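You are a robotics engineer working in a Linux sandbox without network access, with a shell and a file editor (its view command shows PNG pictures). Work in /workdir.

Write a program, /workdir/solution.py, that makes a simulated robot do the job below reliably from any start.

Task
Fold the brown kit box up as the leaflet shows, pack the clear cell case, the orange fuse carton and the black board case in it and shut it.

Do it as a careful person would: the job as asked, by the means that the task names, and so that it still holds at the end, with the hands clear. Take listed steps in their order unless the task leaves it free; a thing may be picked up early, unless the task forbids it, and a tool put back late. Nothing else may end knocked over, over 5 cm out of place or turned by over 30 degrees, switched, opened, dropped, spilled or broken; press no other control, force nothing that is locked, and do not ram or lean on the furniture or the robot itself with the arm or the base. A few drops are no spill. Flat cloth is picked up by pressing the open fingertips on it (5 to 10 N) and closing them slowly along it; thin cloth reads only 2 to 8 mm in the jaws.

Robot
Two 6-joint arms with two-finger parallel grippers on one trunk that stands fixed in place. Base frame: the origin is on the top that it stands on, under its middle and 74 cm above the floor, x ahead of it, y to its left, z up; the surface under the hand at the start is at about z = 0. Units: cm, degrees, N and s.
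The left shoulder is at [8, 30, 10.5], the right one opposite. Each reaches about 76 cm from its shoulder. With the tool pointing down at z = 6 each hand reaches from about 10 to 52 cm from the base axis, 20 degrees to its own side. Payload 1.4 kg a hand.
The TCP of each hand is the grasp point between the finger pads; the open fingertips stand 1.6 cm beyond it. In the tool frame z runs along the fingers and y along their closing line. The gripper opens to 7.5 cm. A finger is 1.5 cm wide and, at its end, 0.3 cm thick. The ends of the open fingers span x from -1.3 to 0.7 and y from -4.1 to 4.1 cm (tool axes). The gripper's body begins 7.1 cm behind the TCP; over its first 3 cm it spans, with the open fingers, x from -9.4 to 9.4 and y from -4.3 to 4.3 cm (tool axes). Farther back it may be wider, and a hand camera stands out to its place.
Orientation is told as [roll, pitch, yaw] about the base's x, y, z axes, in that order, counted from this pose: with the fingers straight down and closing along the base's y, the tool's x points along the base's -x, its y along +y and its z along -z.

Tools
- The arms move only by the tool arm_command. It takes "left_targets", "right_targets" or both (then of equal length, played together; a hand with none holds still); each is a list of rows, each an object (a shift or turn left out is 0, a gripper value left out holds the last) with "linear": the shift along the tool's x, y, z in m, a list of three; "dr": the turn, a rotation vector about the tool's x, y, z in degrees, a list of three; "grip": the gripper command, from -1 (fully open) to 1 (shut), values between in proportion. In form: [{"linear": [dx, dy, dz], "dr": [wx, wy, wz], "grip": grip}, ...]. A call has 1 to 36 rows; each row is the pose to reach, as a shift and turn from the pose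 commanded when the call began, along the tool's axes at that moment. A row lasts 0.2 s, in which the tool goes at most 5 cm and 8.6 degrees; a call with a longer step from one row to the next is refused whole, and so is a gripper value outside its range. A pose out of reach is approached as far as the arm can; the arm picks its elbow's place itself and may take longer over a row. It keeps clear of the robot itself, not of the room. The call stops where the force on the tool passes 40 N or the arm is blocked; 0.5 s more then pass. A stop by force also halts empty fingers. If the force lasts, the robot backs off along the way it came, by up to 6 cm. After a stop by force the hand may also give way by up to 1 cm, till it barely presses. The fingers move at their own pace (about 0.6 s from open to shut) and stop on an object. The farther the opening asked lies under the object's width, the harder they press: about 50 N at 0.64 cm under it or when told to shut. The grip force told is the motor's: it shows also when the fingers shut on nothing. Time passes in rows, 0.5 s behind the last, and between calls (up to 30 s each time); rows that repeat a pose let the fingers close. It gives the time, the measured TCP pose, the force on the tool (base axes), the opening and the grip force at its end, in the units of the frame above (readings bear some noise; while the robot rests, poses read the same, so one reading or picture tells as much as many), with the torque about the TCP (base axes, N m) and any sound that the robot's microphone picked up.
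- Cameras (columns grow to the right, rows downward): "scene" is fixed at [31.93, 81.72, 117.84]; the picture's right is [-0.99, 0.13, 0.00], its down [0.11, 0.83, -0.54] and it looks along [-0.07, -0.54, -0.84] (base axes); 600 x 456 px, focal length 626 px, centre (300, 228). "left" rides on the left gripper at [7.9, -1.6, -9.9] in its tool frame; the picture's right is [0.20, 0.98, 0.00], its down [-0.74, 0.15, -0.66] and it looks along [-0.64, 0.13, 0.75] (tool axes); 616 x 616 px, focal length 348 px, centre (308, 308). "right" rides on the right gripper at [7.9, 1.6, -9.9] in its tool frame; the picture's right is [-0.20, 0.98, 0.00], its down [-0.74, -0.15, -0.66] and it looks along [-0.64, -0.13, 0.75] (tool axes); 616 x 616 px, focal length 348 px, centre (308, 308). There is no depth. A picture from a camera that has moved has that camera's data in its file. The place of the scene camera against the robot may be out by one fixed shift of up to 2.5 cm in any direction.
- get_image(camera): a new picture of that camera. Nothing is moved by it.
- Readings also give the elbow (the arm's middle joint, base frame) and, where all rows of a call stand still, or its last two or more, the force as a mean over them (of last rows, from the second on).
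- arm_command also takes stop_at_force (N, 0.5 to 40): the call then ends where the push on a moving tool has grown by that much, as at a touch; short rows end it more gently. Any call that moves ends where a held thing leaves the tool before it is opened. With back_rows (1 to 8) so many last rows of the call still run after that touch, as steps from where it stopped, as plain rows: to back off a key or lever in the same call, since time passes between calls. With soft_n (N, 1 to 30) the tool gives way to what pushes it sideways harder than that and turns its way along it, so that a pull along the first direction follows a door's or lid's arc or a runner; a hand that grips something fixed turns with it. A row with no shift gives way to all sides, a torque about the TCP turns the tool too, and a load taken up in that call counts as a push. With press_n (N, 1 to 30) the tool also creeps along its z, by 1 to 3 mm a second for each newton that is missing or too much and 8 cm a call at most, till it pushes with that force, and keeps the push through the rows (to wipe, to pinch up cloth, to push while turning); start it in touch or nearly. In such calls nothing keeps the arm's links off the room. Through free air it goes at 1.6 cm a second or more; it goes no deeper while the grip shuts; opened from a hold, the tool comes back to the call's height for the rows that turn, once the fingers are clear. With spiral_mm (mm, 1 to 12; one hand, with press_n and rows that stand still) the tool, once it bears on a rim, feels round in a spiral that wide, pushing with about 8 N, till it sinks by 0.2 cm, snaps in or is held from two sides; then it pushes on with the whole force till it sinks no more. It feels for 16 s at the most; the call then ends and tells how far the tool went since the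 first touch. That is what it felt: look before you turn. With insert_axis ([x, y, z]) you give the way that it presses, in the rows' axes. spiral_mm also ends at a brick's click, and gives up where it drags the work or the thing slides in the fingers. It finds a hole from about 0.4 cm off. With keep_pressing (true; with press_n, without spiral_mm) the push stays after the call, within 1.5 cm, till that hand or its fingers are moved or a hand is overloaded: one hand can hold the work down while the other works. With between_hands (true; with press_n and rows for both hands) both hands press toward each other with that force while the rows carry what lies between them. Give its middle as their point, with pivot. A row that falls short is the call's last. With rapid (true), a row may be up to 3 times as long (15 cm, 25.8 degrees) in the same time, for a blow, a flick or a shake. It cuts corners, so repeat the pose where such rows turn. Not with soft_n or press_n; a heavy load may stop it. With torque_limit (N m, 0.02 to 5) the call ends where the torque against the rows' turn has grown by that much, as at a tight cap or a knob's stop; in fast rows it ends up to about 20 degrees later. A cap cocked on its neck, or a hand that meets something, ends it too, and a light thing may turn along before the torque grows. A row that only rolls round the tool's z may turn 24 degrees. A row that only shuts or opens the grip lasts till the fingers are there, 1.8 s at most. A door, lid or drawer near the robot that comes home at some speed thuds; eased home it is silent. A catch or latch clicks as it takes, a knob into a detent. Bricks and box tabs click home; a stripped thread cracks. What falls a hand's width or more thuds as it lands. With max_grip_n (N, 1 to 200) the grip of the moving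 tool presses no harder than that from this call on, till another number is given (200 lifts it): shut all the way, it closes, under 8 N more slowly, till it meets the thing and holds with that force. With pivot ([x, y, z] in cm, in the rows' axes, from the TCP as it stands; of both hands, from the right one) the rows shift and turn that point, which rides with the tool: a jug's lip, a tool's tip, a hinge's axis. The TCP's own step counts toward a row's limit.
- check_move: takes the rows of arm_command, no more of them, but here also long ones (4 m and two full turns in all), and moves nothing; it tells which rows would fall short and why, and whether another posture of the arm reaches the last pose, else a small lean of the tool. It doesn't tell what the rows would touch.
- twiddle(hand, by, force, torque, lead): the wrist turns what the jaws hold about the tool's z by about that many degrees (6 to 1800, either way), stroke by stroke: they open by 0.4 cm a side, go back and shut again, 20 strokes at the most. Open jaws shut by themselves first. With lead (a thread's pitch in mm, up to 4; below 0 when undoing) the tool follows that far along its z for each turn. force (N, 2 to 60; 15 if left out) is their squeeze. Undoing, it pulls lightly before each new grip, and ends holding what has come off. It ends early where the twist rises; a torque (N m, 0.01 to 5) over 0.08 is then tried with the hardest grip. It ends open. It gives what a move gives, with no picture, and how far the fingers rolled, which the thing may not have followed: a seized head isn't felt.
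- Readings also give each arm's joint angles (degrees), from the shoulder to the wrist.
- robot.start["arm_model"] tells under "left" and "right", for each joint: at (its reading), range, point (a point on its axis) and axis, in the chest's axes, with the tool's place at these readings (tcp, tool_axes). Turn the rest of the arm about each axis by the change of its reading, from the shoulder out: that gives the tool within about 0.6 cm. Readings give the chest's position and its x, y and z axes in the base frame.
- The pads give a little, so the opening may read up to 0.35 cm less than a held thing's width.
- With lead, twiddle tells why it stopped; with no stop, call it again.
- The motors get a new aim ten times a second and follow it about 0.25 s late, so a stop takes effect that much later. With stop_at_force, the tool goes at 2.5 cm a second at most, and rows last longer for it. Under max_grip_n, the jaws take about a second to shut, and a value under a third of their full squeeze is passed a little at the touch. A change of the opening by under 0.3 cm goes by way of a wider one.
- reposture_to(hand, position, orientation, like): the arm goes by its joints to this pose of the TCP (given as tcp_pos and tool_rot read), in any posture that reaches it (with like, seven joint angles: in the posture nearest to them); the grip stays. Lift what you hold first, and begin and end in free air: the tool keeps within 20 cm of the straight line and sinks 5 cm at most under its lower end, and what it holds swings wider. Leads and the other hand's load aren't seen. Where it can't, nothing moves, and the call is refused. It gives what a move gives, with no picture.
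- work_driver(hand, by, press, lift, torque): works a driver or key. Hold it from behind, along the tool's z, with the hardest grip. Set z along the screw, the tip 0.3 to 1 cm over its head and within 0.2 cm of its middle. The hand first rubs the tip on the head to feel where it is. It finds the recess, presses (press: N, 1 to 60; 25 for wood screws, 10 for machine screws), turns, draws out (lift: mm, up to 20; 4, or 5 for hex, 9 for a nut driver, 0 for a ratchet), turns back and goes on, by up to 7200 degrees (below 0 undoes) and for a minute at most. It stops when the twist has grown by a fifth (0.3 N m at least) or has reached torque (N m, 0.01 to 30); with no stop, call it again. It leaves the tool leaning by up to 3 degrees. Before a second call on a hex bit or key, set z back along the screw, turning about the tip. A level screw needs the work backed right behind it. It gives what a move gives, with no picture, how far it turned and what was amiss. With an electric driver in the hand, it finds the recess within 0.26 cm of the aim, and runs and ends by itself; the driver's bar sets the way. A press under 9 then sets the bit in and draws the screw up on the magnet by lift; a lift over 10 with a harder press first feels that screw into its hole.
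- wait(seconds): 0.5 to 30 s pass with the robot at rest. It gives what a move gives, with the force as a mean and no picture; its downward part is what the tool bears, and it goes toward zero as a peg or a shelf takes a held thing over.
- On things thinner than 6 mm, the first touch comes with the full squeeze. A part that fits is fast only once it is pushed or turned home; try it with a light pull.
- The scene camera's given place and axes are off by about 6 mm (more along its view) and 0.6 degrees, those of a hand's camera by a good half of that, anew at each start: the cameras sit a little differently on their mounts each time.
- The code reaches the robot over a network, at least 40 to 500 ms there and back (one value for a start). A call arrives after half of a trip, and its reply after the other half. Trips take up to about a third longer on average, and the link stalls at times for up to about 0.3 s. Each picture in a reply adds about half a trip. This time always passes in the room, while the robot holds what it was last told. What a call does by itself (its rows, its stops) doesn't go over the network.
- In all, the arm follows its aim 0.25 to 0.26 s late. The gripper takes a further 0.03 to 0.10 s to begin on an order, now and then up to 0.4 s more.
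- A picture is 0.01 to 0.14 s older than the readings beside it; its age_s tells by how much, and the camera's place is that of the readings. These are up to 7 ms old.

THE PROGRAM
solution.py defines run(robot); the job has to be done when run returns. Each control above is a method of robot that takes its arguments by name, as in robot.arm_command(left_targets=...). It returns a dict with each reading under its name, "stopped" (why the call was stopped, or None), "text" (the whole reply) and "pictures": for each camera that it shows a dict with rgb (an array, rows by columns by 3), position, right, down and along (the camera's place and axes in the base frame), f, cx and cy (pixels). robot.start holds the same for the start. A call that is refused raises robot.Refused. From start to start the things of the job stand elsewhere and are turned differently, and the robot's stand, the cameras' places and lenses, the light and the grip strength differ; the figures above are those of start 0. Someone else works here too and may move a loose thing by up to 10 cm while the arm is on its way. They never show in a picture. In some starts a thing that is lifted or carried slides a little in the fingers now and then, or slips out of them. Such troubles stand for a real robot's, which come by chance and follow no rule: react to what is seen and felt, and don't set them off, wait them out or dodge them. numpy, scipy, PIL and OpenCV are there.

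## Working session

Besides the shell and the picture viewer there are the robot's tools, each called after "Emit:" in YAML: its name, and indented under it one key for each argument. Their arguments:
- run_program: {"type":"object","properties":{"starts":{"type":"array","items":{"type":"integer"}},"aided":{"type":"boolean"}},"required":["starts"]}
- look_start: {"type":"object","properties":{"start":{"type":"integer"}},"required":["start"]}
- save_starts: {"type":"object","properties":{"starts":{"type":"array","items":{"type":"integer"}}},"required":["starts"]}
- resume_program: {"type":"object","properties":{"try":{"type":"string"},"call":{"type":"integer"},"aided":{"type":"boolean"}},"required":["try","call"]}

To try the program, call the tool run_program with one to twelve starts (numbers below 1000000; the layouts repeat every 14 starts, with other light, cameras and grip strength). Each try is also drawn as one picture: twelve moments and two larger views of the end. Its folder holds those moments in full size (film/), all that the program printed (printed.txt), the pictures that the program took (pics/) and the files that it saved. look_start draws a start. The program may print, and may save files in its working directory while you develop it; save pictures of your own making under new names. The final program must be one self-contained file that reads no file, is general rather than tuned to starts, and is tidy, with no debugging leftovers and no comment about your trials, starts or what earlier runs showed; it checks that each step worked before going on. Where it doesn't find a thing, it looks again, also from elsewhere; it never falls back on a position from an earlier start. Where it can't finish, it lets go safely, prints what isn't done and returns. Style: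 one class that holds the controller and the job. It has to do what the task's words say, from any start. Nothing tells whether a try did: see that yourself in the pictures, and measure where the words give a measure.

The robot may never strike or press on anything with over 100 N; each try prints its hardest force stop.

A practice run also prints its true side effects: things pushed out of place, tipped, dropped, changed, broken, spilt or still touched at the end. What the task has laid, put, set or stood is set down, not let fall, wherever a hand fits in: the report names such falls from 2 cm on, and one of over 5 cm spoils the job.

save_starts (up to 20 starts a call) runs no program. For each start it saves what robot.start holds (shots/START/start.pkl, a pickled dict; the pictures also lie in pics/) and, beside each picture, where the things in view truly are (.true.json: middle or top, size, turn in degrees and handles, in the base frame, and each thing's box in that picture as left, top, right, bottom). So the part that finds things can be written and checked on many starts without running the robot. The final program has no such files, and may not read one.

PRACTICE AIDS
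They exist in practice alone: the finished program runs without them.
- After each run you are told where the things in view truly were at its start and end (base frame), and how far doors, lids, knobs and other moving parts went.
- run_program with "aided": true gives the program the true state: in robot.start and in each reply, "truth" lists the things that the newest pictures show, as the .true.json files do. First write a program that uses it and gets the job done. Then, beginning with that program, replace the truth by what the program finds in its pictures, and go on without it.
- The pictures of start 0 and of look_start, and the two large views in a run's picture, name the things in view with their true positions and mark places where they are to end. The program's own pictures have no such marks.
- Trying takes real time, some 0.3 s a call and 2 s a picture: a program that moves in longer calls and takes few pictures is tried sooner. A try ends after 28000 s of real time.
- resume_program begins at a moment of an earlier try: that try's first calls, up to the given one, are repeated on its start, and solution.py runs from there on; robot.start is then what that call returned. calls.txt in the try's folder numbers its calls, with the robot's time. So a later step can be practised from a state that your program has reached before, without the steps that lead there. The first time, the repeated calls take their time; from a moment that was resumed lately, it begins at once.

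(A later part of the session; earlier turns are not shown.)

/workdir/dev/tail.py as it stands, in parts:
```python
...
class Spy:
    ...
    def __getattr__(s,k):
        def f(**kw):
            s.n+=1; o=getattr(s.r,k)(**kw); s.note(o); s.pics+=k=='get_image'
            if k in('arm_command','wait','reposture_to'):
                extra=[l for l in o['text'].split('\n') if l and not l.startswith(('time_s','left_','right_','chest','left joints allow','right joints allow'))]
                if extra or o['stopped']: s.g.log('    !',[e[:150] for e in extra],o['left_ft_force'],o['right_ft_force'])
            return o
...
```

```bash
cd /workdir; for k in 1 2 4 5 7 8 9 12; do echo "== $k"; awk '/wing fold_wing/,0' runs/075_start$k/log.txt | grep -A9 "PLAN .* wing" | grep "PLAN\|under\|fold_wing\|see" | head -10 | sed 's/^#[0-9]* t[0-9]* *//; s/w0.0 //; s/hold.*//; s/True//' | cut -c1-120; done
```

```text
== 1
PLAN left wing [17.1 11.8 30.4] 1.1 left [16.1 13.8  5.5] [-0.  -0.5 -0.9] 0 
see right  57 1 d [-0.  -0.  -0.1] err [-0.8 -0.1  0.3] 
see left  57 0 d [0.1 0.1 0.1] err [-0.7  0.   0.4] 
under l [16.3 11.2  0.6] e[0.2 0.2 0.1] F[5. 4. 3.] | box[17.8 11.6 29. ]
fold_wing r [15.5 -2.  -0.1] e[-0.6  0.3 -0.4] F[ 2. -2. 24.] | LW=29 back=12 RW=2 box[17.8 11.4 30. ] tilt12 z1.5
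PLAN right wing [ 23.1  30.  -49.7] 2.0 right [ 15.6 -13.5   5.6] [-0.3  0.6 -0.8] 0 
see left  50 2 d [-0.1  0.  -0.3] err [-1.1 -0.  -0. ] 
see right  42 0 d [0.  0.  0.2] err [-1.  -0.   0.1] 
under r [ 15.7 -11.    0.6] e[ 0.1 -0.3 -0. ] F[ 3. -7. -0.] | box[ 24.2  30.3 -49. ]
fold_wing l [15.9  2.1 -0.1] e[-0.2 -0.2 -0.4] F[-1.  3. 26.] |  tilt11 z1.4
== 2
PLAN left wing [18.3 11.6 14.9] 2.0 left [16.6 13.5  5.6] [ 0.3 -0.6 -0.8] 0 
see right  48 0 d [0.1 0.1 0.2] err [-0.4 -0.   0.1] 
see left None 11 10 d [0. 0. 0.] err [-0.4 -0.   0.1] 
under l [16.6 10.8  0.7] e[0.  0.1 0. ] F[3. 2. 0.] | box[18.7 11.5 14. ]
fold_wing r [15.6 -2.4 -0.4] e[-0.5 -0.1 -0.7] F[ 5.  1. 23.] | back=11 LW=21 RW=2 box[18.7 11.3 15. ] tilt11 z1.4
PLAN right wing [ 23.2  30.1 -49.5] 2.0 right [ 15.6 -13.5   5.6] [-0.3  0.6 -0.8] 0 
see left  56 1 d [-0.1 -0.2 -0.3] err [-0.6  0.2  0.2] 
see right  38 3 d [ 0. -0.  0.] err [-0.6  0.1  0.2] 
under r [ 15.7 -10.9   0.5] e[ 0.1 -0.2 -0.2] F[ 2. -4.  0.] | box[ 23.9  30.2 -48. ]
fold_wing l [15.9  2.2 -0. ] e[-0.2 -0.1 -0.3] F[-2.  4. 26.] | box[ 24.   30.3 -49. ] tilt11 z1.3
== 4
PLAN left wing [16.2  5.3 30.2] 1.8 left [18.5 13.5  5.4] [-0.  -0.6 -0.8] 0 
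see right  35 1 d [-0.   0.1  0.2] err [ 0.5 -0.2  0.3] 
see left  27 4 d [-0.1  0.1  0.2] err [ 0.5 -0.1  0.5] 
== 5
PLAN left wing [17.2 11.5 29.9] 1.1 left [16.1 13.8  5.5] [-0.  -0.5 -0.9] 0 
see right  58 0 d [-0.1  0.1  0.4] err [-0.1 -0.4  0.4] 
see left  57 0 d [0.1 0.2 0. ] err [-0.  -0.2  0.4] 
under l [16.3 11.1  0.6] e[0.2 0.1 0.1] F[0. 4. 0.] | box[17.1 11.7 29. ]
fold_wing r [15.6 -2.4 -0.4] e[-0.5 -0.1 -0.7] F[-1. -5. 22.] | back=10 LW=18 tilt10 z1.3
PLAN left wing [17.  11.2 29.1] 1.1 left [16.1 13.8  5.5] [-0.  -0.5 -0.9] 0 
see right  58 0 d [ 0.  -0.   0.2] err [-0.1 -0.2  0.3] 
see left  51 0 d [0.1 0.  0.1] err [-0.  -0.1  0.4] 
under l [16.1 11.1  0.5] e[-0.   0.1  0. ] F[3. 2. 0.] | box[17.1 11.2 28. ]
fold_wing r [15.4 -2.3 -0.4] e[-0.7 -0.  -0.7] F[ 1. -2. 23.] | LW=27 box[17.2 11.  29. ] tilt10 z1.3
== 7
PLAN left wing [17.  11.6 30.3] 1.1 left [16.1 13.8  5.5] [-0.  -0.5 -0.9] 0 
see right  57 1 d [-0.1  0.   0.1] err [-0.7 -0.   0.4] 
see left  53 0 d [0.2 0.2 0.1] err [-0.5  0.1  0.5] 
under l [16.1 11.   0.5] e[-0.  0.  0.] F[ 3.  4. -2.] | box[17.6 11.5 29. ]
fold_wing r [15.6 -2.4 -0.2] e[-0.5 -0.1 -0.5] F[ 4. -1. 25.] | LW=26 back=12 RW=2 tilt12 z1.5
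PLAN right wing [ 22.5  27.8 -40.7] 2.0 right [ 15.6 -13.5   5.6] [-0.3  0.6 -0.8] 0 
see left  53 2 d [-0.1 -0.5  0.4] err [-0.9 -0.2  0.8] 
see right  35 0 d [-0.  0. -0.] err [-0.9 -0.1  0.7] 
under r [ 15.7 -10.8   0.4] e[ 0.1 -0.2 -0.3] F[ 1. -6.  0.] | box[ 23.3  28.  -39. ]
fold_wing l [16.   2.1 -0.1] e[-0.1 -0.2 -0.4] F[-2.  2. 24.] | RW=14 box[ 23.4  28.1 -40. ] tilt12 z1.5
== 8
PLAN left wing [18.2  2.5 29.8] 2.0 left [19.  13.5  5.6] [ 0.3 -0.6 -0.8] 0 
see right  40 0 d [-0.   0.1  0.4] err [ 0.5 -0.6  0.2] 
see left  27 7 d [-0.1  0.   0.1] err [ 0.4 -0.5  0.3] 
under l [18.9 11.   0.4] e[-0.1  0.3 -0.3] F[-5.  6.  1.] |  tilt1 z0.2
fold_wing r [18.2 -2.3 -0.2] e[-0.3 -0.  -0.5] F[-2. -3. 24.] | back=12 LW=33 RW=2 box[17.8  2.9 31. ] tilt12 z1.4
PLAN right wing [ 23.3  30.3 -49.9] 2.0 right [ 15.6 -13.5   5.6] [-0.3  0.6 -0.8] 0 
see left  58 0 d [-0.2  0.  -0.3] err [ 0.6 -0.3 -1.2] 
see right  39 3 d [0.  0.  0.1] err [ 0.6 -0.3 -1.1] 
under r [ 15.6 -10.9   0.4] e[ 0.  -0.3 -0.2] F[ 2. -5. -0.] | box[ 22.7  31.1 -48. ]
fold_wing l [16.1 -0.3 -0. ] e[-0.  -0.1 -0.3] F[-1.  4. 24.] |  tilt11 z1.4
== 9
PLAN right wing [ 17.4 -11.7 -30. ] 1.0 right [ 16.1 -13.8   5.5] [-0.   0.5 -0.9] 0 
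see left  45 0 d [ 0.  -0.   0.1] err [ 0.7 -0.1  0.1] 
see right  57 0 d [-0.  -0.1 -0.2] err [ 0.6 -0.2 -0.1] 
under r [ 16.2 -11.1   0.5] e[ 0.1 -0.1 -0. ] F[-2. -3. -1.] | box[ 16.8 -11.3 -29. ]
fold_wing l [15.3  2.4 -0.4] e[-0.8  0.1 -0.7] F[ 4.  0. 25.] | back=11 RW=24 box[ 16.9 -11.2 -30. ] tilt11 z1.4
PLAN left wing [ 23.  -30.3  50.5] 2.0 left [15.6 13.5  5.6] [-0.3 -0.6 -0.8] 0 
see right  47 1 d [-0.  0.  0.] err [ 0.6 -0.1  0.6] 
see left  49 22 d [ 0.  -0.1  0. ] err [ 0.6 -0.2  0.6] 
under l [15.6 10.8  0.5] e[-0.   0.2 -0.2] F[2. 6. 1.] | box[ 22.7 -30.7  49. ]
fold_wing r [16.4  0.4  0.2] e[ 0.3  0.2 -0.1] F[ 1. -3. 27.] |  tilt11 z1.3
== 12
PLAN left wing [17.2 11.6 30. ] 1.0 left [16.1 13.8  5.5] [-0.  -0.5 -0.9] 0 
see right  55 0 d [-0.   0.1 -0.1] err [-0.1  0.  -0. ] 
see left  58 0 d [-0.   0.   0.3] err [-0.1  0.1  0.3] 
PLAN right wing [ 23.2  30.1 -50.1] 2.0 right [ 16.1 -13.5   5.4] [-0.   0.6 -0.8] 0 
see left  73 0 d [-0.1 -0.1  0. ] err [-0.3 -0.  -0. ] 
PLAN right wing [ 23.5  30.4 -49. ] 2.0 right [ 16.1 -13.5   5.4] [-0.   0.6 -0.8] 0 
see left  83 0 d [-0.1  0.   0.1] err [-0.2 -0.2  1.1] 
PLAN right wing [ 23.6  31.3 -48.6] 2.0 right [ 16.1 -13.5   5.4] [-0.   0.6 -0.8] 0 
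see left  91 0 d [-0.  -0.1  0.1] err [-0.2  0.   0.5] 
PLAN right wing [ 23.7  31.9 -47.9] 2.0 right [ 16.1 -13.5   5.4] [-0.   0.6 -0.8] 0 
```

```bash
cd /workdir; for k in 0 2 4 5 6 7 8 9 10 12 13; do echo "== $k"; grep -B1 "out of reach,\|stopped in\|Refused\|refused" runs/075_start$k/log.txt | grep -v "^--\|LET GO" | sed 's/hand out of reach, approached as far as the arm can://; s/w[0-9.]* |//; s/(the readings.*//' | cut -c1-150 | head -8; done
```

```text
== 0
#273 t518   take r [-9.2  0.   0.4] e[-0.2  0.   0.1] F[-1.  7. 13.]  
#274 t522     ! ['left  row 18 (row 18: the arm would meet the other arm; short by 2.4 cm and 6.0 degrees)'] [1.0, 3.7, -3.1] [-1.7, -3.2, 14.3]
#297 t567   sweep l [-4.3  7.   2.2] e[-0.5  0.4 -0. ] F[-5.  0.  1.]  LS=93 LFE=161
#299 t575     ! ['left  row 7 (row 7: the arm would meet the other arm; short by 0.6 cm and 0.0 degrees)'] [-0.6, 3.2, -1.7] [-0.7, -0.6, 15.0]
#300 t575     ! ['left  row 1 (row 1: the arm would meet the other arm; short by 0.4 cm and 1.0 degrees)'] [0.9, 3.3, -1.8] [0.4, -0.8, 15.6]
#303 t584     ! ['left  row 21 (row 21: joint 4 at its end (1 is at the shoulder); short by 1.8 cm and 3.0 degrees)'] [1.0, 0.5, -1.9] [0.5, 0.6, -2.7
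#366 t702 PLAN front crease [20.4  8.1 74.5] 1.9 right [-4.  -9.4  5.8] [ 0.  0. -1.] 0
#369 t711     ! ["right  row 8 (row 8: the arm can't take that pose from this posture; short by 2.8 cm and 7.0 degre"] [-0.6, -0.6, 1.2] [0.7, 1.0, -1
== 2
#334 t695   sweep l [-3.6  6.8  2.3] e[0.2 0.  0.1] F[-7.  0.  1.]  LS=84 LFE=151
#336 t703     ! ['left  row 10 (row 10: the arm would meet the other arm; short by 0.4 cm and 0.0 degrees)'] [-0.7, -0.9, -1.8] [-0.3, -0.6, 12.6]
#337 t704     ! ['left  row 1 (row 1: the arm would meet the other arm; short by 0.4 cm and 1.0 degrees)'] [1.4, -2.9, -1.0] [-0.5, -1.6, 13.5]
#675 t1368 PLAN right wing [ 23.7  32.7 -44.7] 2.0 right [ 15.6 -13.5   5.6] [-0.3  0.6 -0.8] 0 hold[16.1  2.3  0.3][-0.2  0.  -1. ]
#677 t1377     ! ["right  row 10 (row 10: the arm can't take that pose from this posture; short by 2.0 cm and 4.0 deg"] [0.7, -1.0, 0.7] [-2.5, 0.6, -
#684 t1394     ! ['right  row 14 (row 14: joint 4 at its end (1 is at the shoulder); short by 0.4 cm and 1.0 degrees)'] [-0.5, 1.0, -2.3] [-3.2, 1.2, 
#690 t1400     ! ['right  row 1 (row 1: joint 4 at its end (1 is at the shoulder); short by 1.8 cm and 6.0 degrees)'] [0.0, 1.4, -3.2] [0.2, 0.8, 0.2]
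== 4
#52 t109   slide l [4.7 0.1 0.5] e[0.2 0.1 0.2] F[ 0.  1. 12.]  
#54 t112     ! ['stops so far: 1, the hardest at 40 N', 'stopped in row 4 (left hand): the force on the tool passed its limit at 40 N 
#340 t682   take r [-9.  -0.1  0.1] e[ 0.  -0.1 -0.2] F[-1.  5. 12.]  
#341 t688     ! ['left  row 22 (row 22: the arm would meet the other arm; short by 2.0 cm and 4.0 degrees)', 'stops so far: 1, the hardest at 40 N'] [
#342 t689     ! ['left  row 1 (row 1: the arm would meet the other arm; short by 0.5 cm and 1.0 degrees)', 'stops so far: 1, the hardest at 40 N'] [-1
#343 t690     ! ['stops so far: 2, the hardest at 40 N', 'stopped in row 1 (left hand): the arm was blocked (arm near the other arm); the commanded po
#363 t738     ! ['stops so far: 2, the hardest at 40 N'] [2.0, -3.0, 1.1] [0.4, 1.1, 13.6]
#364 t740     ! ['left  row 9 (row 9: the arm would meet the other arm; short by 1.2 cm and 0.0 degrees)', 'stops so far: 2, the hardest at 40 N'] [0.
== 5
#291 t573   sweep l [-4.7  7.   2.6] e[-0.9  0.4  0.4] F[-5.  0.  1.]  LFE=158 LS=93
#293 t581     ! ['left  row 8 (row 8: the arm would meet the other arm; short by 0.9 cm and 0.0 degrees)'] [0.9, 0.6, -2.7] [0.1, -2.4, 13.9]
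#294 t582     ! ['left  row 1 (row 1: the arm would meet the other arm; short by 0.4 cm and 1.0 degrees)'] [1.1, 0.1, -2.9] [0.5, -1.6, 14.6]
#297 t590     ! ['left  row 18 (row 18: joint 4 at its end (1 is at the shoulder); short by 0.9 cm and 1.0 degrees)'] [0.4, -0.8, -3.1] [0.0, 0.5, -2.
#520 t1024   slide r [-0.  -9.1  1.6] e[-0.   0.2 -0.1] F[-1.  1.  1.]  
#527 t1037     ! ['right  row 8 (row 8: the arm would meet the other arm; short by 0.7 cm and 1.0 degrees)'] [0.5, 0.5, -1.0] [3.6, 10.4, 0.1]
#531 t1042     ! ['right  row 2 (row 2: the arm would meet the other arm; short by 2.8 cm and 6.0 degrees)'] [0.2, -1.0, -0.7] [-1.3, -6.5, -2.6]
== 6
#46 t101   slide l [4.4 0.1 0.4] e[-0.1  0.1  0.1] F[-2.  1. 11.]  
#53 t114     ! ['stops so far: 1, the hardest at 40 N', 'stopped in row 5 (left hand): the force on the tool passed its limit at 40 N 
#54 t115     ! ['left  row 1 (row 1: joint 4 at its end (1 is at the shoulder); short by 2.1 cm and 4.0 degrees)', 'stops so far: 1, the hardest at 40
#56 t117     ! ['stops so far: 1, the hardest at 40 N'] [1.1, -0.8, 0.9] [0.0, 0.0, 0.3]
#57 t118     ! ['left  row 1 (row 1: joint 4 at its end (1 is at the shoulder); short by 2.0 cm and 6.0 degrees)', 'stops so far: 1, the hardest at 40
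#58 t119     ! ['stops so far: 1, the hardest at 40 N'] [0.7, -0.9, 1.7] [-0.7, -3.3, -2.0]
#59 t120     ! ['left  row 1 (row 1: joint 4 at its end (1 is at the shoulder); short by 1.9 cm and 6.0 degrees)', 'stops so far: 1, the hardest at 40
#60 t121     ! ['left  row 1 (row 1: joint 4 at its end (1 is at the shoulder); short by 1.3 cm and 4.0 degrees)', 'stops so far: 1, the hardest at 40
== 7
#260 t589   sweep l [-4.3  6.9  2.1] e[-0.5  0.3 -0.1] F[-2. -0. -0.]  LS=91 LFE=157
#262 t597     ! ['left  row 7 (row 7: the arm would meet the other arm; short by 1.0 cm and 1.0 degrees)'] [0.6, 1.1, -0.9] [-0.1, -1.3, 14.5]
#263 t598     ! ['left  row 1 (row 1: the arm would meet the other arm; short by 0.3 cm and 1.0 degrees)'] [1.3, 1.0, -0.8] [-0.8, -1.2, 16.0]
#446 t1001   slide r [-0.1 -9.2  1.8] e[-0.1  0.1  0.1] F[1. 1. 2.]  box[17.6 11.  29. ]
#452 t1014     ! ['right  row 8 (row 8: the arm would meet the other arm; short by 1.6 cm and 4.0 degrees)'] [0.2, -1.5, -1.0] [1.6, 5.2, 0.4]
#455 t1018     ! ['right  row 1 (row 1: the arm would meet the other arm; short by 0.8 cm and 1.0 degrees)'] [0.7, -1.9, -2.0] [0.1, 1.9, 1.4]
== 8
#134 t306   bite r [-3.2 10.4  0.4] e[-0.2 -0.4  0.2] F[-3. 23.  5.]  
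#135 t309     ! ['right  row 8 (row 8: the arm would meet the other arm; short by 0.5 cm and 1.0 degrees)'] [2.8, 3.4, 28.0] [-10.6, -11.3, -3.3]
== 9
#317 t643   take l [-9.   0.   0.1] e[-0.   0.  -0.2] F[ 2.  7. 15.]  
#318 t647     ! ['right  row 16 (row 16: the arm would meet the other arm; short by 1.1 cm and 1.0 degrees)'] [2.7, -3.4, 15.9] [0.9, -4.0, -4.6]
#340 t693   sweep r [-4.5 -6.9  2.4] e[-0.6 -0.4  0.2] F[-5. -3.  2.]  RS=92 RFE=160
#342 t701     ! ['right  row 9 (row 9: the arm would meet the other arm; short by 1.2 cm and 0.0 degrees)'] [-0.2, -0.1, 13.9] [-0.4, -0.1, -1.9]
#536 t1086   slide l [-0.1  9.1  1.7] e[-0.1 -0.2  0. ] F[-1.  0.  2.]  
#540 t1094     ! ['left  row 6 (row 6: the arm would meet the other arm; short by 0.3 cm and 1.0 degrees)'] [-3.7, 12.9, -3.1] [0.9, -1.7, -1.2]
#541 t1096     ! ['left  row 1 (row 1: the arm would meet the other arm; short by 0.4 cm and 1.0 degrees)'] [-0.4, 3.6, -0.5] [0.4, -1.2, -1.5]
== 10
#120 t268   bite l [ -0.2 -10.3   0.4] e[-0.2  0.5  0.2] F[  0. -15.   7.]  
#121 t273     ! ['stops so far: 1', 'stopped in row 18 (left hand): the arm was blocked (hand on something outside); the commanded pose is now the mea
#241 t537   let go l [  0.1 -11.5   2.1] e[ 0.1  0.2 -0.4] F[ 2. 11.  0.]  RS=7
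#242 t539     ! ['stops so far: 2, the hardest at 40 N', 'stopped in row 5 (left hand): the force on the tool passed its limit at 40 N 
== 12
#148 t267   bite r [-3.1 10.4  0.3] e[-0.1 -0.4  0.1] F[-4. 23.  3.]  
#149 t271     ! ['stops so far: 1', 'stopped in row 18 (right hand): the arm was blocked (hand on something outside); the commanded pose is now the me
#150 t274     ! ['stops so far: 1'] [0.0, 0.9, -1.0] [-0.4, -0.3, 0.3]
#151 t275     ! ['left  row 3 (row 3: joint 4 at its end (1 is at the shoulder); short by 1.0 cm and 0.0 degrees)', 'stops so far: 1'] [-2.7, 0.2, -3.
== 13
```

```bash
cd /workdir; sed -n 365,372p runs/075_start0/calls.txt | cut -c1-200; ls -la runs/075_start0/pics | head -5; sed -n '/#366 /,$p' runs/075_start0/log.txt | cut -c1-260 | head; sed -n '/#3[0-9] /,/#56 /p' runs/075_start6/log.txt | cut -c1-200 | tail -12
```

```text
365 701.9 s wait
366 702.0 s get_image
367 707.3 s arm_command
368 708.5 s arm_command
369 710.8 s arm_command
370 711.8 s arm_command
371 712.8 s arm_command
372 713.8 s reposture_to
total 26532
drwxr-xr-x 2 agent agent   4096 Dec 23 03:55 .
drwxr-xr-x 4 agent agent   4096 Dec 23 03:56 ..
-rw-r--r-- 1 agent agent    196 Jan  1  1970 000_left.json
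-rw-r--r-- 1 agent agent 431394 Jan  1  1970 000_left.png
#366 t702   see left True 53 0 d [ 0.4  0.  -0.5] err [-0.  -0.1  0.5] 
#366 t702 PLAN front crease [20.4  8.1 74.5] 1.9 right [-4.  -9.4  5.8] [ 0.  0. -1.] 0
#369 t711     ! ["right hand out of reach, approached as far as the arm can: row 8 (row 8: the arm can't take that pose from this posture; short by 2.8 cm and 7.0 degre"] [-0.6, -0.6, 1.2] [0.7, 1.0, -1.5]
#369 t711 LET GO Trouble('a pose was out of reach')
#374 t714 LET GO Trouble('a move was refused (row 1 steps farther than a row can; nothing moved)')
#379 t720 END cpu27 pics61 
#39 t86   see scene True 147 0 d [0.1 1.2 0.4] err [ 0.1 -0.4 -0.8] 
#41 t87   see left True 83 0 d [-0.1  0.  -0.4] err [ 0.  -0.4 -1.2] 
#41 t87   station left side -0.34 [ 16.  -15.  -47.2] cpu1.2
#41 t87  slide left [4.5 0.  0.3] [ 0.  0. -1.] 32 [ 16.  -15.  -47.2]
#44 t96   see left True 44 2 d [-0.   0.1  0. ] err [ 0.  -0.3 -1.2] 
#45 t99   slide l [4.5 0.2 1.3] e[0.  0.2 0. ] F[1. 1. 2.] w7.5 | 
#46 t101   slide l [4.4 0.1 0.4] e[-0.1  0.1  0.1] F[-2.  1. 11.] w7.5 | 
#53 t114     ! ['stops so far: 1, the hardest at 40 N', 'stopped in row 5 (left hand): the force on the tool passed its limit at 40 N (the readings are from after the stop); the commanded pose is now 
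#53 t114 LET GO Trouble('stopped in row 5 (left hand): the force on the tool passed its limit at 40 N (the readings are from after the stop); the commanded pose is now the measured one')
#54 t115     ! ['left hand out of reach, approached as far as the arm can: row 1 (row 1: joint 4 at its end (1 is at the shoulder); short by 2.1 cm and 4.0 degrees)', 'stops so far: 1, the hardest at 
#55 t116     ! ['stops so far: 1, the hardest at 40 N'] [1.4, -0.1, 2.1] [-0.6, 0.2, -0.3]
#56 t117     ! ['stops so far: 1, the hardest at 40 N'] [1.1, -0.8, 0.9] [0.0, 0.0, 0.3]
```

```bash
cd /workdir; grep -v "  item" runs/075_start6/log.txt | cut -c1-150 | sed -n 8,34p; echo; grep -v "  item" runs/075_start4/log.txt | cut -c1-170 | sed -n '/STEP 4/,/STEP 5/p' | head -50; ls runs/075_start6/film
```

```text
#18 t37   see left True 79 0 d [-0.1  0.1 -0.1] err [ 1.1 -0.3 -0.1] 
#18 t37 CAL left True [-0.2  0.4  0.1 -3.1 -1.4  2. ] [ 0.3 -1.1  0.1 -0.4 -0.  -0.1  0.1  0.   0.7]
#18 t37   map True 2
#18 t37 STEP 1 clear cell case set_aside cpu3 pics5
#18 t37 STEP 2 orange fuse carton set_aside cpu3 pics5
#18 t37 STEP 3 black board case set_aside cpu3 pics5
#18 t37   station left side 0.52 [ 29.5  24.  -47.1] cpu0.3
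#18 t37   station right side -9.0 None cpu0.8
#18 t37 STEP 4 left side fold_side cpu4 pics5
#22 t48   see right True 61 0 d [-0.5  0.  -0.4] err [ 0.6 -0.2 -0.5] 
#26 t57   see right True 132 0 d [-0.2 -0.2 -0.2] err [ 0.4 -0.5 -0.7] 
#29 t63   see right True 110 0 d [-0.1  0.1 -0.6] err [ 0.3 -0.3 -1.3] 
#29 t63 CAL right True [-0.6 -0.1  1.4  3.1 -1.5  0.4] [-0.5 -0.8 -0.4  0.9 -0.3 -0.3 -0.2 -0.5 -0.4]
#29 t63   station left side 0.02 [ 28.   25.5 -48.3] cpu0.7
#29 t63  slide left [4.5 0.  0.3] [ 0.  0. -1.] 5 [ 28.   25.5 -48.3]
#33 t76   see left True 85 1 d [ 0.  -0.1 -0.1] err [ 0.3 -0.4 -1.4] 
#34 t78   slide l [4.6 0.1 1.4] e[0.1 0.1 0.1] F[1. 1. 3.] w7.5 | box[ 28.8  31.4 -47. ]
#35 t80   slide l [4.7 0.  0.4] e[0.2 0.  0.1] F[ 4.  2. 15.] w7.5 | 
#38 t86   slide l [4.2 0.2 5.5] e[-0.3  0.2  0.2] F[-2. -1. -4.] w7.5 | box[ 27.8  27.5 -46. ]
#39 t86   see scene True 147 0 d [0.1 1.2 0.4] err [ 0.1 -0.4 -0.8] 
#41 t87   see left True 83 0 d [-0.1  0.  -0.4] err [ 0.  -0.4 -1.2] 
#41 t87   station left side -0.34 [ 16.  -15.  -47.2] cpu1.2
#41 t87  slide left [4.5 0.  0.3] [ 0.  0. -1.] 32 [ 16.  -15.  -47.2]
#44 t96   see left True 44 2 d [-0.   0.1  0. ] err [ 0.  -0.3 -1.2] 
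#45 t99   slide l [4.5 0.2 1.3] e[0.  0.2 0. ] F[1. 1. 2.] w7.5 | 
#46 t101   slide l [4.4 0.1 0.4] e[-0.1  0.1  0.1] F[-2.  1. 11.] w7.5 | 
#53 t114     ! ['stops so far: 1, the hardest at 40 N', 'stopped in row 5 (left hand): the force on the tool passed its limit at 40 N (the readings ar

#34 t62 STEP 4 left side fold_side cpu5 pics8
#38 t74   see right True 96 0 d [-0.2 -0.1 -0.1] err [0.7 0.1 0.6] 
#41 t79   see right True 54 0 d [-0.1 -0.1 -0.3] err [0.6 0.1 0.3] 
#45 t89   see right True 86 0 d [-0. -0. -0.] err [0.6 0.  0.2] 
#45 t89 CAL right True [-0.2 -0.1  0.6  0.   1.6  0.7] [-0.  -0.5 -0.1  0.3  0.1 -0.  -0.   0.1 -0. ]
#45 t89   station left side 0.83 [ 14.5  15.  -50.8] cpu0.5
#45 t89  slide left [4.5 0.  0.3] [-0.2 -0.2 -0.9] 17 [ 14.5  15.  -50.8]
#50 t105   see left True 34 1 d [ 0. -0.  0.] err [ 0.6 -0.   0.3] 
#51 t107   slide l [ 4.5 -0.   1.3] e[ 0. -0. -0.] F[-1. -0.  2.] w7.5 | box[ 25.3  29.6 -51. ]
#52 t109   slide l [4.7 0.1 0.5] e[0.2 0.1 0.2] F[ 0.  1. 12.] w7.5 | 
#54 t112     ! ['stops so far: 1, the hardest at 40 N', 'stopped in row 4 (left hand): the force on the tool passed its limit at 40 N (the readings are from after the sto
#54 t112 LET GO Trouble('stopped in row 4 (left hand): the force on the tool passed its limit at 40 N (the readings are from after the stop); the commanded pose is now th
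#55 t113     ! ['stops so far: 1, the hardest at 40 N'] [1.5, 0.9, 2.2] [0.0, 0.7, 0.4]
#56 t115     ! ['stops so far: 1, the hardest at 40 N'] [-0.7, -0.7, -2.6] [-0.1, 0.9, -0.5]
#57 t116     ! ['stops so far: 1, the hardest at 40 N'] [0.1, -0.6, -3.1] [0.3, 0.4, -0.2]
#58 t118     ! ['stops so far: 1, the hardest at 40 N'] [-1.1, 0.2, -2.6] [0.6, 0.3, 1.0]
#59 t120     ! ['stops so far: 1, the hardest at 40 N'] [1.4, 3.0, 1.5] [0.9, 0.1, -0.7]
#60 t122     ! ['stops so far: 1, the hardest at 40 N'] [-1.4, 1.9, -4.5] [-0.3, -0.4, 0.6]
#61 t122     ! ['stops so far: 1, the hardest at 40 N'] [-0.4, -0.2, -3.7] [-0.9, -2.5, -2.8]
#62 t122   search scene True [ 23.7  27.5 -50.9] err [0.5 0.1 0.1]
#63 t126     ! ['stops so far: 1, the hardest at 40 N'] [-2.1, 2.4, -0.2] [-1.0, -1.0, -3.3]
#64 t127     ! ['stops so far: 1, the hardest at 40 N'] [0.2, 1.1, 1.7] [-1.0, -0.7, -3.4]
#65 t127   see left True 68 0 d [ 0.2  0.  -0.3] err [ 0.6  0.1 -0.2] 
#65 t127 CAL left True [ 0.1  0.6  0.7 -2.9  0.5  1.3] [ 0.1 -1.9 -0.  -0.6 -0.1 -0.1  0.2 -0.   0.1]
#66 t130     ! ['stops so far: 1, the hardest at 40 N'] [1.4, -2.6, 1.7] [-0.3, -1.4, -2.4]
#67 t134     ! ['stops so far: 1, the hardest at 40 N'] [0.1, -2.4, 0.9] [3.8, -0.7, 3.5]
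#68 t135     ! ['stops so far: 1, the hardest at 40 N'] [0.7, -1.8, 0.6] [0.6, -0.5, 2.6]
#69 t135   see right True 153 0 d [-0.1  0.1 -0.1] err [ 0.6  0.2 -0.3] 
#70 t139     ! ['stops so far: 1, the hardest at 40 N'] [0.3, -2.4, 0.4] [-0.8, -3.6, 1.5]
#71 t140     ! ['stops so far: 1, the hardest at 40 N'] [0.2, -2.3, 0.7] [-1.4, -3.9, 0.5]
#72 t140   see right True 81 1 d [ 0. -0.  0.] err [ 0.6  0.1 -0.3] 
#72 t140 CAL right True [0.  0.1 0.3 0.5 1.8 0.9] [ 0.3 -0.4  0.   0.4 -0.  -0.4 -0.1 -0.1  0. ]
#72 t140   station left side 0.86 [ 23.8  27.5 -51.3] cpu0.1
#72 t140 PLAN left side [ 23.8  27.5 -51.3] 0.9 left [ 3.  12.2  3.4] [ 0.  -0.1 -1. ] 1 hold[ 3.  -7.3  0.3][-0.2  0.1 -1. ]
#73 t144     ! ['stops so far: 1, the hardest at 40 N'] [1.1, -2.0, 0.8] [0.2, 3.0, 0.8]
#74 t145     ! ['stops so far: 1, the hardest at 40 N'] [0.6, -2.5, 1.2] [-3.3, -3.4, 0.0]
#75 t145   see right True 33 0 d [0. 0. 0.] err [ 0.7  0.1 -0.2] 
#76 t147     ! ['stops so far: 1, the hardest at 40 N'] [0.5, -1.8, 0.2] [1.1, 3.9, 3.1]
#76 t147   take r [ 3.  -7.3  1.5] e[-0.   0.1  0.2] F[-2.  3.  3.] w0.0 | box[ 23.2  27.4 -51. ]
#77 t150     ! ['stops so far: 1, the hardest at 40 N'] [0.2, -1.6, -0.1] [-4.6, -2.1, 25.4]
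#77 t150   take r [ 3.5 -7.9 -1. ] e[ 0.5 -0.5 -1.3] F[-1. -5. 25.] w0.0 | 
#78 t154     ! ['stops so far: 1, the hardest at 40 N'] [-4.4, -1.5, 0.7] [-3.0, -1.3, 25.5]
#79 t155     ! ['stops so far: 1, the hardest at 40 N'] [-0.8, 0.1, 1.3] [-5.5, -0.7, 26.2]
#80 t155   see left True 57 0 d [ 0.  -0.   0.1] err [ 0.7  0.1 -0.2] 
#81 t156     ! ['stops so far: 1, the hardest at 40 N'] [2.3, 1.0, 1.6] [-3.6, -1.6, 25.5]
#81 t156   take l [ 3.  12.2  3.3] e[-0.   0.  -0.1] F[1. 2. 2.] w4.5 | 
#82 t158     ! ['stops so far: 1, the hardest at 40 N'] [4.8, 0.8, 10.7] [-3.7, -1.9, 25.6]
#82 t158   down l [ 3.2 11.8  0.4] e[0.2 0.1 0.1] F[ 2.  4. 11.] w4.5 | 
#83 t160     ! ['stops so far: 1, the hardest at 40 N'] [13.5, 10.5, 5.6] [-3.0, -0.7, 26.1]
#83 t160   bite l [3.1 9.9 0.4] e[ 0.1 -0.9  0.2] F[ 0. 17.  6.] w4.7 | 
00_0s.png
01_8s.png
02_21s.png
03_36s.png
04_48s.png
05_62s.png
06_70s.png
07_82s.png
08_95s.png
09_106s.png
10_118s.png
11_127s.png
```

View /workdir/runs/075_start6/film.png

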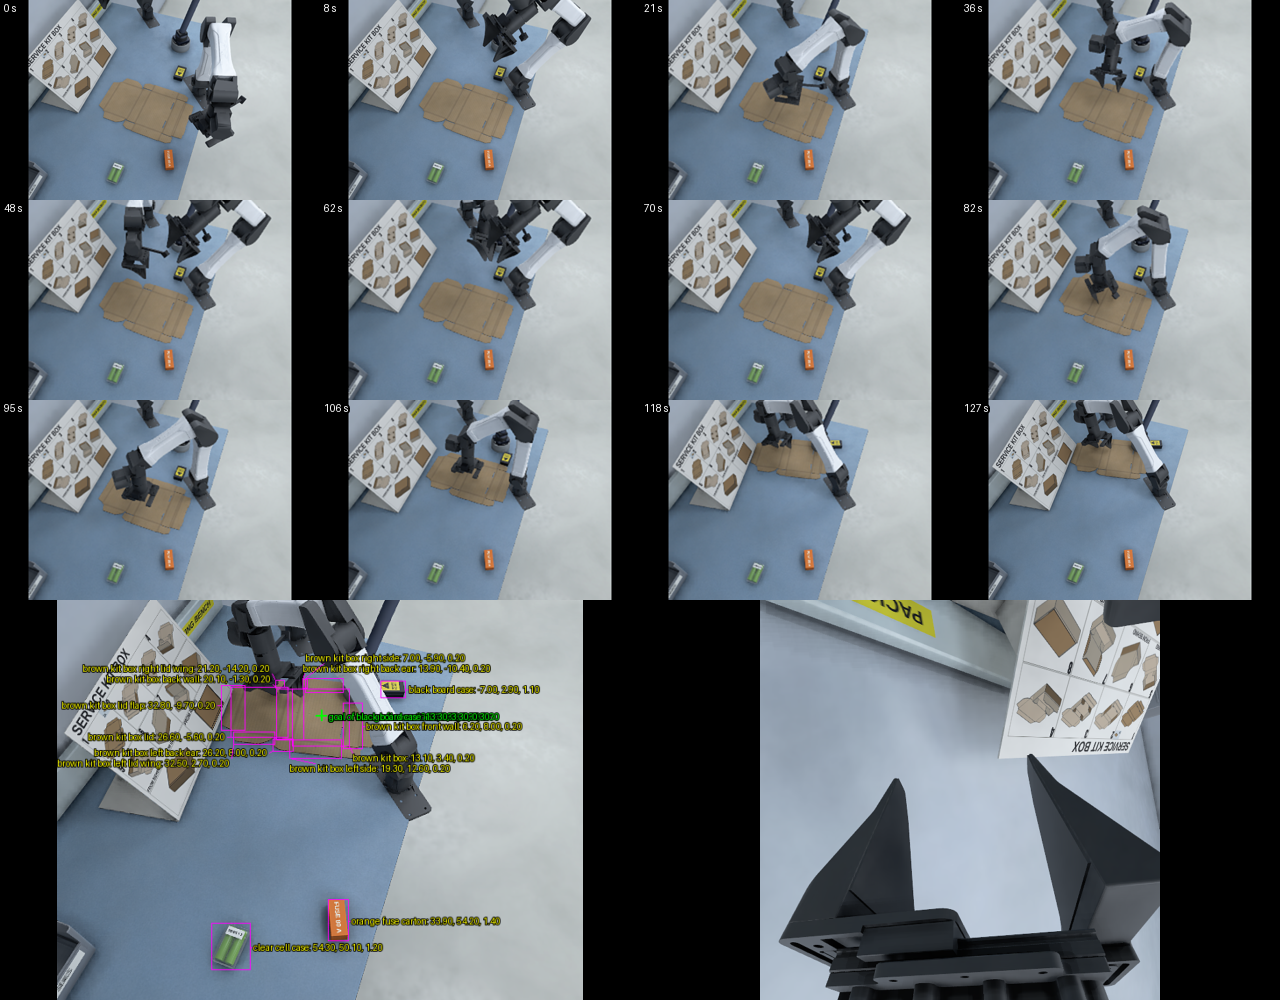

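```bash
cd /workdir; sed -i "s/'left joints allow','right joints allow'/'left joints allow','right joints allow','stops so far'/" dev/tail.py; for k in 0 1 2 4 5 7 8 9 10 12 13; do echo "== $k"; awk '/side fold_side/,/ear fold_ear/' runs/075_start$k/log.txt | python3 -c "
import sys,re
o=''
for l in sys.stdin:
    l=re.sub(r'^#\d+ t\d+ +','',l.rstrip())
    if l.startswith('PLAN'):
        if o: print(o)
        m=re.match(r'PLAN (\w)\w+ side (\[.*?\]) ([-\d.]+) (\w)\w+ \[ *([-\d.]+).*?\] \[.*?\] (-?1)',l); o=f'{m[1]}S {re.sub(\" +\",\" \",m[2])} {m[4]} x{m[5]} f{m[6]}:'
    elif l.startswith('bite'):
        m=re.match(r'bite . \[(.*?)\] e\[(.*?)\] F\[(.*?)\]',l); p=[float(x) for x in m[1].split()];F=m[3].split(); o+=f' B{abs(p[1])},{p[2]},{F[1]}'
    elif l.startswith('lift'):
        m=re.match(r'lift . \[(.*?)\] e\[(.*?)\] F\[(.*?)\].*\|(.*)',l); p=[float(x) for x in m[1].split()]; a=re.search(r'[LR]S=(\d+)',m[4]); o+=f' L{abs(p[1])},{p[2]}>{a[1] if a else \"-\"}'
    elif l.startswith('sweep f'): a=re.search(r'[LR]S=(\d+)',l); o+=f' S{a[1] if a else \"-\"}'
    elif l.startswith('LET GO'): o+=' '+l[16:40]
print(o)"; done
```

```text
== 0
lS [21.3 16.5 -9. ] l x3. f1: B10.2,0.5,17. L10.0,1.8>18 B10.2,0.5,15. L9.8,1.9>25 S146
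rS [ 18.2 13.8 149.8] l x-3. f1: B10.3,0.5,-17. L10.0,1.6>15 B10.2,0.5,-17. L9.9,1.8>21 S146
== 1
lS [25.5 14.5 66.4] l x-3. f-1: B10.3,0.7,18. L10.1,1.6>13 B10.1,0.7,17. L10.0,1.7>14 S-
lS [23.6 10.3 65.5] l x-3. f-1: B10.3,0.6,17. L10.1,1.7>15 B10.2,0.7,17. L9.8,1.9>22 S147
rS [ 18. 14. 150.] l x-3. f1: B10.1,0.5,-16. L9.8,2.0>21 B9.9,0.5,-18. L9.5,2.1>30 S146
== 2
rS [ 28.2 16.4 -118.9] l x0. f1: B10.2,0.5,-18. L9.7,1.7>18 B9.8,0.5,-14. L9.3,2.1>28 S142
lS [ 26.3 18. 134.7] r x-3. f1: the box is not where it 
lS [ 25.2 17.7 134.6] r x-3. f1: B10.3,0.4,23. L10.1,1.6>16 B10.3,0.4,19. L9.9,1.7>21 S141
lS [ 25.4 17.7 134.4] r x-3. f1: S143
== 4
 stopped in row 4 (left h
lS [ 23.8 27.5 -51.3] l x3. f1: B9.9,0.4,17. L9.9,1.5>15 B9.9,0.5,19. L9.9,1.5>14 S-
lS [ 15.6 17.3 -48.1] l x3. f1: B10.3,0.5,18. L10.0,1.7>18 B10.2,0.5,19. L9.7,2.0>29 S147
rS [ 18. 14.1 150.7] l x-3. f1: B10.3,0.5,-17. L10.1,1.7>18 B10.2,0.6,-17. L9.9,1.8>24 S148
== 5
lS [ 21. 20.9 -38.4] l x3. f1: B10.1,0.4,18. L9.9,1.7>18 B10.0,0.4,19. L9.6,2.0>29 S144
rS [ 18. 14.1 150.1] l x-3. f1: B10.2,0.5,-17. L10.0,1.8>19 B10.1,0.5,-19. L9.6,2.1>30 S147
== 7
lS [26.3 20.1 -8. ] l x0. f1: B10.1,0.4,19. L3.5,3.4>- B10.1,0.4,20. L3.9,3.2>- B10.0,0.4,18. L9.7,2.1>25 S146
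rS [ 19.5 13.9 135.1] l x0. f1: B10.0,0.4,-19. L3.2,3.6>3 B10.0,0.4,-15. L9.7,1.9>25 S144
== 8
rS [ 27.2 16. -110.1] l x3. f-1: B10.6,0.3,-18. L10.1,1.8>22 B10.2,0.4,-20. L9.3,2.5>41 S147
lS [ 28. 14.9 135.1] r x-3. f1: B10.4,0.4,23. a pose was out of reach'
lS [ 29.2 16.4 134.5] r x3. f1: B10.3,0.4,25. L10.0,1.5>15 B10.1,0.4,13. L9.8,1.7>20 S141
lS [ 29.4 16.7 135.1] r x0. f1: S143
== 9
lS [ 21.4 -14.3 -130.6] r x0. f-1: B10.3,0.4,15. L2.5,3.6>- B10.3,0.5,19. L2.6,3.7>- B10.3,0.5,18. L10.1,1.6>15 S-
lS [ 21.4 -14.2 -130.9] r x0. f-1: B10.3,0.5,20. L10.1,1.6>17 B10.2,0.5,19. L10.0,1.7>21 S146
rS [ 21.4 -14.2 -130.8] l x-3. f-1: B10.3,0.4,-22. L10.1,1.4>14 B10.2,0.4,-22. L10.0,1.5>16 S-
rS [ 21.4 -14.1 -130.5] l x-3. f-1: B10.3,0.4,-21. L10.0,1.6>18 B10.2,0.4,-18. L9.8,1.7>24 S143
== 10
lS [ 24. -11.8 -110.1] r x3. f-1: B9.9,0.3,18. L9.9,1.6>15 B9.8,0.4,17. L9.8,1.6>16 S142
rS [ 24. -22.2 -150. ] l x0. f-1: B10.3,0.4,-15. stopped in row 18 (left 
rS [ 23.7 -22.1 -149.9] l x0. f-1: B10.3,0.4,-20. L10.1,1.3>13 B10.3,0.4,-22. L10.1,1.4>14 S-
rS [ 23.9 -22. -149.4] l x0. f-1: B10.4,0.4,-28. L10.2,1.3>14 B10.3,0.4,-27. L10.1,1.5>17 S-
rS [ 23.6 -22. -149.6] l x0. f-1: B10.3,0.4,-28. L10.1,1.5>19 stopped in row 5 (left h
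rS [ 23.2 -22. -149.6] l x0. f-1: B10.3,0.4,-13. L9.7,2.0>31 B10.1,0.4,-28. L0.8,7.7>60 B6.8,0.9,-23. B6.8,0.8,-15. B6.8,0.9,-23. the finger slips off the it did not succeed in 5 
== 12
rS [ 22.6 18.2 168.3] l x-3. f1: B10.2,0.6,-16. L9.9,1.6>16 B10.1,0.5,-16. L9.8,1.7>19 S146
lS [ 19.8 16.1 142.6] r x-3. f1: B10.4,0.3,23. stopped in row 18 (right
lS [ 19.7 16. 142.6] r x-3. f1: B10.3,0.3,16. L10.0,1.6>20 B10.2,0.3,22. L9.6,2.2>34 S144
== 13
rS [23.2 19.3 12.4] r x0. f-1: B10.1,0.3,-26. L9.9,1.5>18 B10.1,0.3,-23. L9.4,2.3>35 S144
lS [ 21.2 19.2 135. ] r x-3. f1: B10.2,0.1,20. L9.5,1.7>22 B9.6,0.2,12. L8.8,2.3>39 S82
lS [ 22.2 21.2 133. ] r x-3. f1: the box is not where it 
lS [ 22.1 21.1 133.1] r x-3. f1: the box is not where it 
lS [ 22.1 21.1 132.6] r x-3. f1: the box is not where it 
lS [ 22.1 21.2 132.9] r x-3. f1: the box is not where it  it did not succeed in 5 
```

```bash
cd /workdir; for k in 2 8 13; do echo "== $k"; grep -B3 "not where" runs/075_start$k/log.txt | grep "see\|not where" | cut -c1-120 | head -9; done; sed -n '/STEP 5/,/LET GO/p' runs/075_start13/log.txt | grep -A30 PLAN | cut -c1-150 | head -24; ls runs/075_start13/pics | sed -n '60,64p'
```

```text
== 2
#161 t325   see left True 27 1 d [ 0.4 -0.  -0.2] err [-0.4  0.1 -0.3] 
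#165 t334   see left False 21 22 d [0. 0. 0.] err [ 0.1  0.2 -0.3] 
#165 t334 LET GO Trouble('the box is not where it was')
== 8
#236 t556   see left False 35 26 d [0. 0. 0.] err [ 0.4 -0.6 -1. ] 
#236 t556 LET GO Trouble('the box is not where it was')
#251 t590   see left False 36 26 d [0. 0. 0.] err [ 0.4 -0.6 -0.2] 
#251 t590 LET GO Trouble('the box is not where it was')
#266 t623   see left False 36 17 d [0. 0. 0.] err [ 0.3 -0.6 -0.1] 
#266 t623 LET GO Trouble('the box is not where it was')
== 13
#195 t394   see left False 9 20 d [0. 0. 0.] err [-1.  -0.1  1. ] 
#195 t394 LET GO Trouble('the box is not where it was')
#212 t428   see left False 10 17 d [0. 0. 0.] err [-1.1 -0.2  1.1] 
#212 t428 LET GO Trouble('the box is not where it was')
#225 t457   see left False 10 20 d [0. 0. 0.] err [-1.1 -0.2  0.6] 
#225 t457 LET GO Trouble('the box is not where it was')
#237 t480   see left False 10 22 d [0. 0. 0.] err [-1.1 -0.1  0.9] 
#237 t480 LET GO Trouble('the box is not where it was')
#141 t282 PLAN left side [ 21.2  19.2 135. ] 0.5 right [-3.  12.2  3.4] [ 0.  -0.1 -1. ] 1 hold[-3.  -7.3  0.3][ 0.2  0.1 -1. ]
#144 t289   see left True 53 0 d [-0.  -0.  -0.1] err [-1.1 -0.1  0.9] 
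#145 t290   take l [-3.2 -7.1  2.8] e[-0.2  0.3  1.5] F[-2. -2. 16.] w0.0 | RS=94
#146 t294   take l [-2.6 -5.   0.6] e[0.4 2.3 0.3] F[-3. -0. 26.] w0.0 | RFE=-32 RS=150 RBE=-32 box[ 22.9  20.6 132. ]
#150 t303   see right True 52 10 d [ 0.8  1.3 -2.1] err [-1.  -0.2  0.9] 
#151 t304   take r [-3.1 12.4  3.5] e[-0.1  0.2  0. ] F[-4.  6. -2.] w4.5 | RFE=-79 RS=161 RBE=-79
#152 t306   down r [-2.9 12.  -0. ] e[ 0.1  0.3 -0.3] F[ 3. -2. 10.] w4.5 | 
#153 t308   bite r [-2.9 10.2  0.1] e[ 0.1 -0.6 -0.1] F[-2. 20.  5.] w4.7 | 
#154 t312   lift r [-2.8  9.5  1.7] e[ 0.2 -1.  -0.3] F[-3. 19. -1.] w4.6 | LS=22 box[ 23.1  21.1 132. ]
#156 t318   let go r [-3.2 11.4  2.2] e[-0.2 -0.3 -0.3] F[ 4. -6.  1.] w4.5 | LS=7
#157 t319   down r [-3.3 11.8 -0. ] e[-0.3  0.1 -0.3] F[1. 1. 9.] w4.5 | 
#158 t321   bite r [-3.1  9.6  0.2] e[-0.1 -1.2 -0. ] F[ 2. 12.  6.] w4.7 | 
#159 t324   lift r [-3.2  8.8  2.3] e[-0.2 -1.6  0.3] F[-2. 19.  4.] w4.7 | LS=39
#160 t326   sweep+sweep r [-3.1  8.1  3.3] e[-0.1 -1.7  1. ] F[-3.  8.  1.] w4.6 | LS=59
#172 t339   sweep f9 r [-3.   6.2  0. ] e[ 0.   1.8 -2. ] F[-5. 13.  3.] w4.6 | LS=82 LBE=-15 RFE=-77 RBE=-77
#174 t351   back r [-3.1  8.9  8. ] e[-0.1  0.1 -0.2] F[-4.  4. -4.] w4.5 | LS=46 LBE=-5
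#180 t367   see right True 73 12 d [0.2 0.8 0.5] err [-1.1  0.   1.4] {'LS': 46, 'LFE': -3, 'LBE': -2}
#183 t371   see right True 48 10 d [ 0.3 -0.1 -0.5] err [-0.9 -0.   0.9] {'LS': 45, 'LFE': -4, 'LBE': -7}
#184 t371 SAW LS 45/46±1.7 LFE -4/0±2.1 LBE -7/-5±4.7 | RFE=-45 RS=96 RBE=-45
#189 t383   see left False 46 28 d [0. 0. 0.] err [-0.9 -0.   0.9] 
#192 t387   see left True 52 20 d [-0.1 -0.1  0.1] err [-1.  -0.1  1. ] 
#192 t387 CAL left True [-0.3 -0.5  0.5  5.4 -1.7 -1.2] [-0.  -0.2  0.2  1.2  0.1 -0.3  0.  -0.3  0.2]
#192 t387   station left side 0.66 [ 22.2  21.2 133. ] cpu2.1
#192 t387 PLAN left side [ 22.2  21.2 133. ] 0.5 right [-3.  12.2  3.4] [ 0.  -0.1 -1. ] 1 hold[-3.  -7.3  0.3][ 0.1  0.2 -1. ]
180_right.png
213_right.json
213_right.png
217_right.json
217_right.png
```

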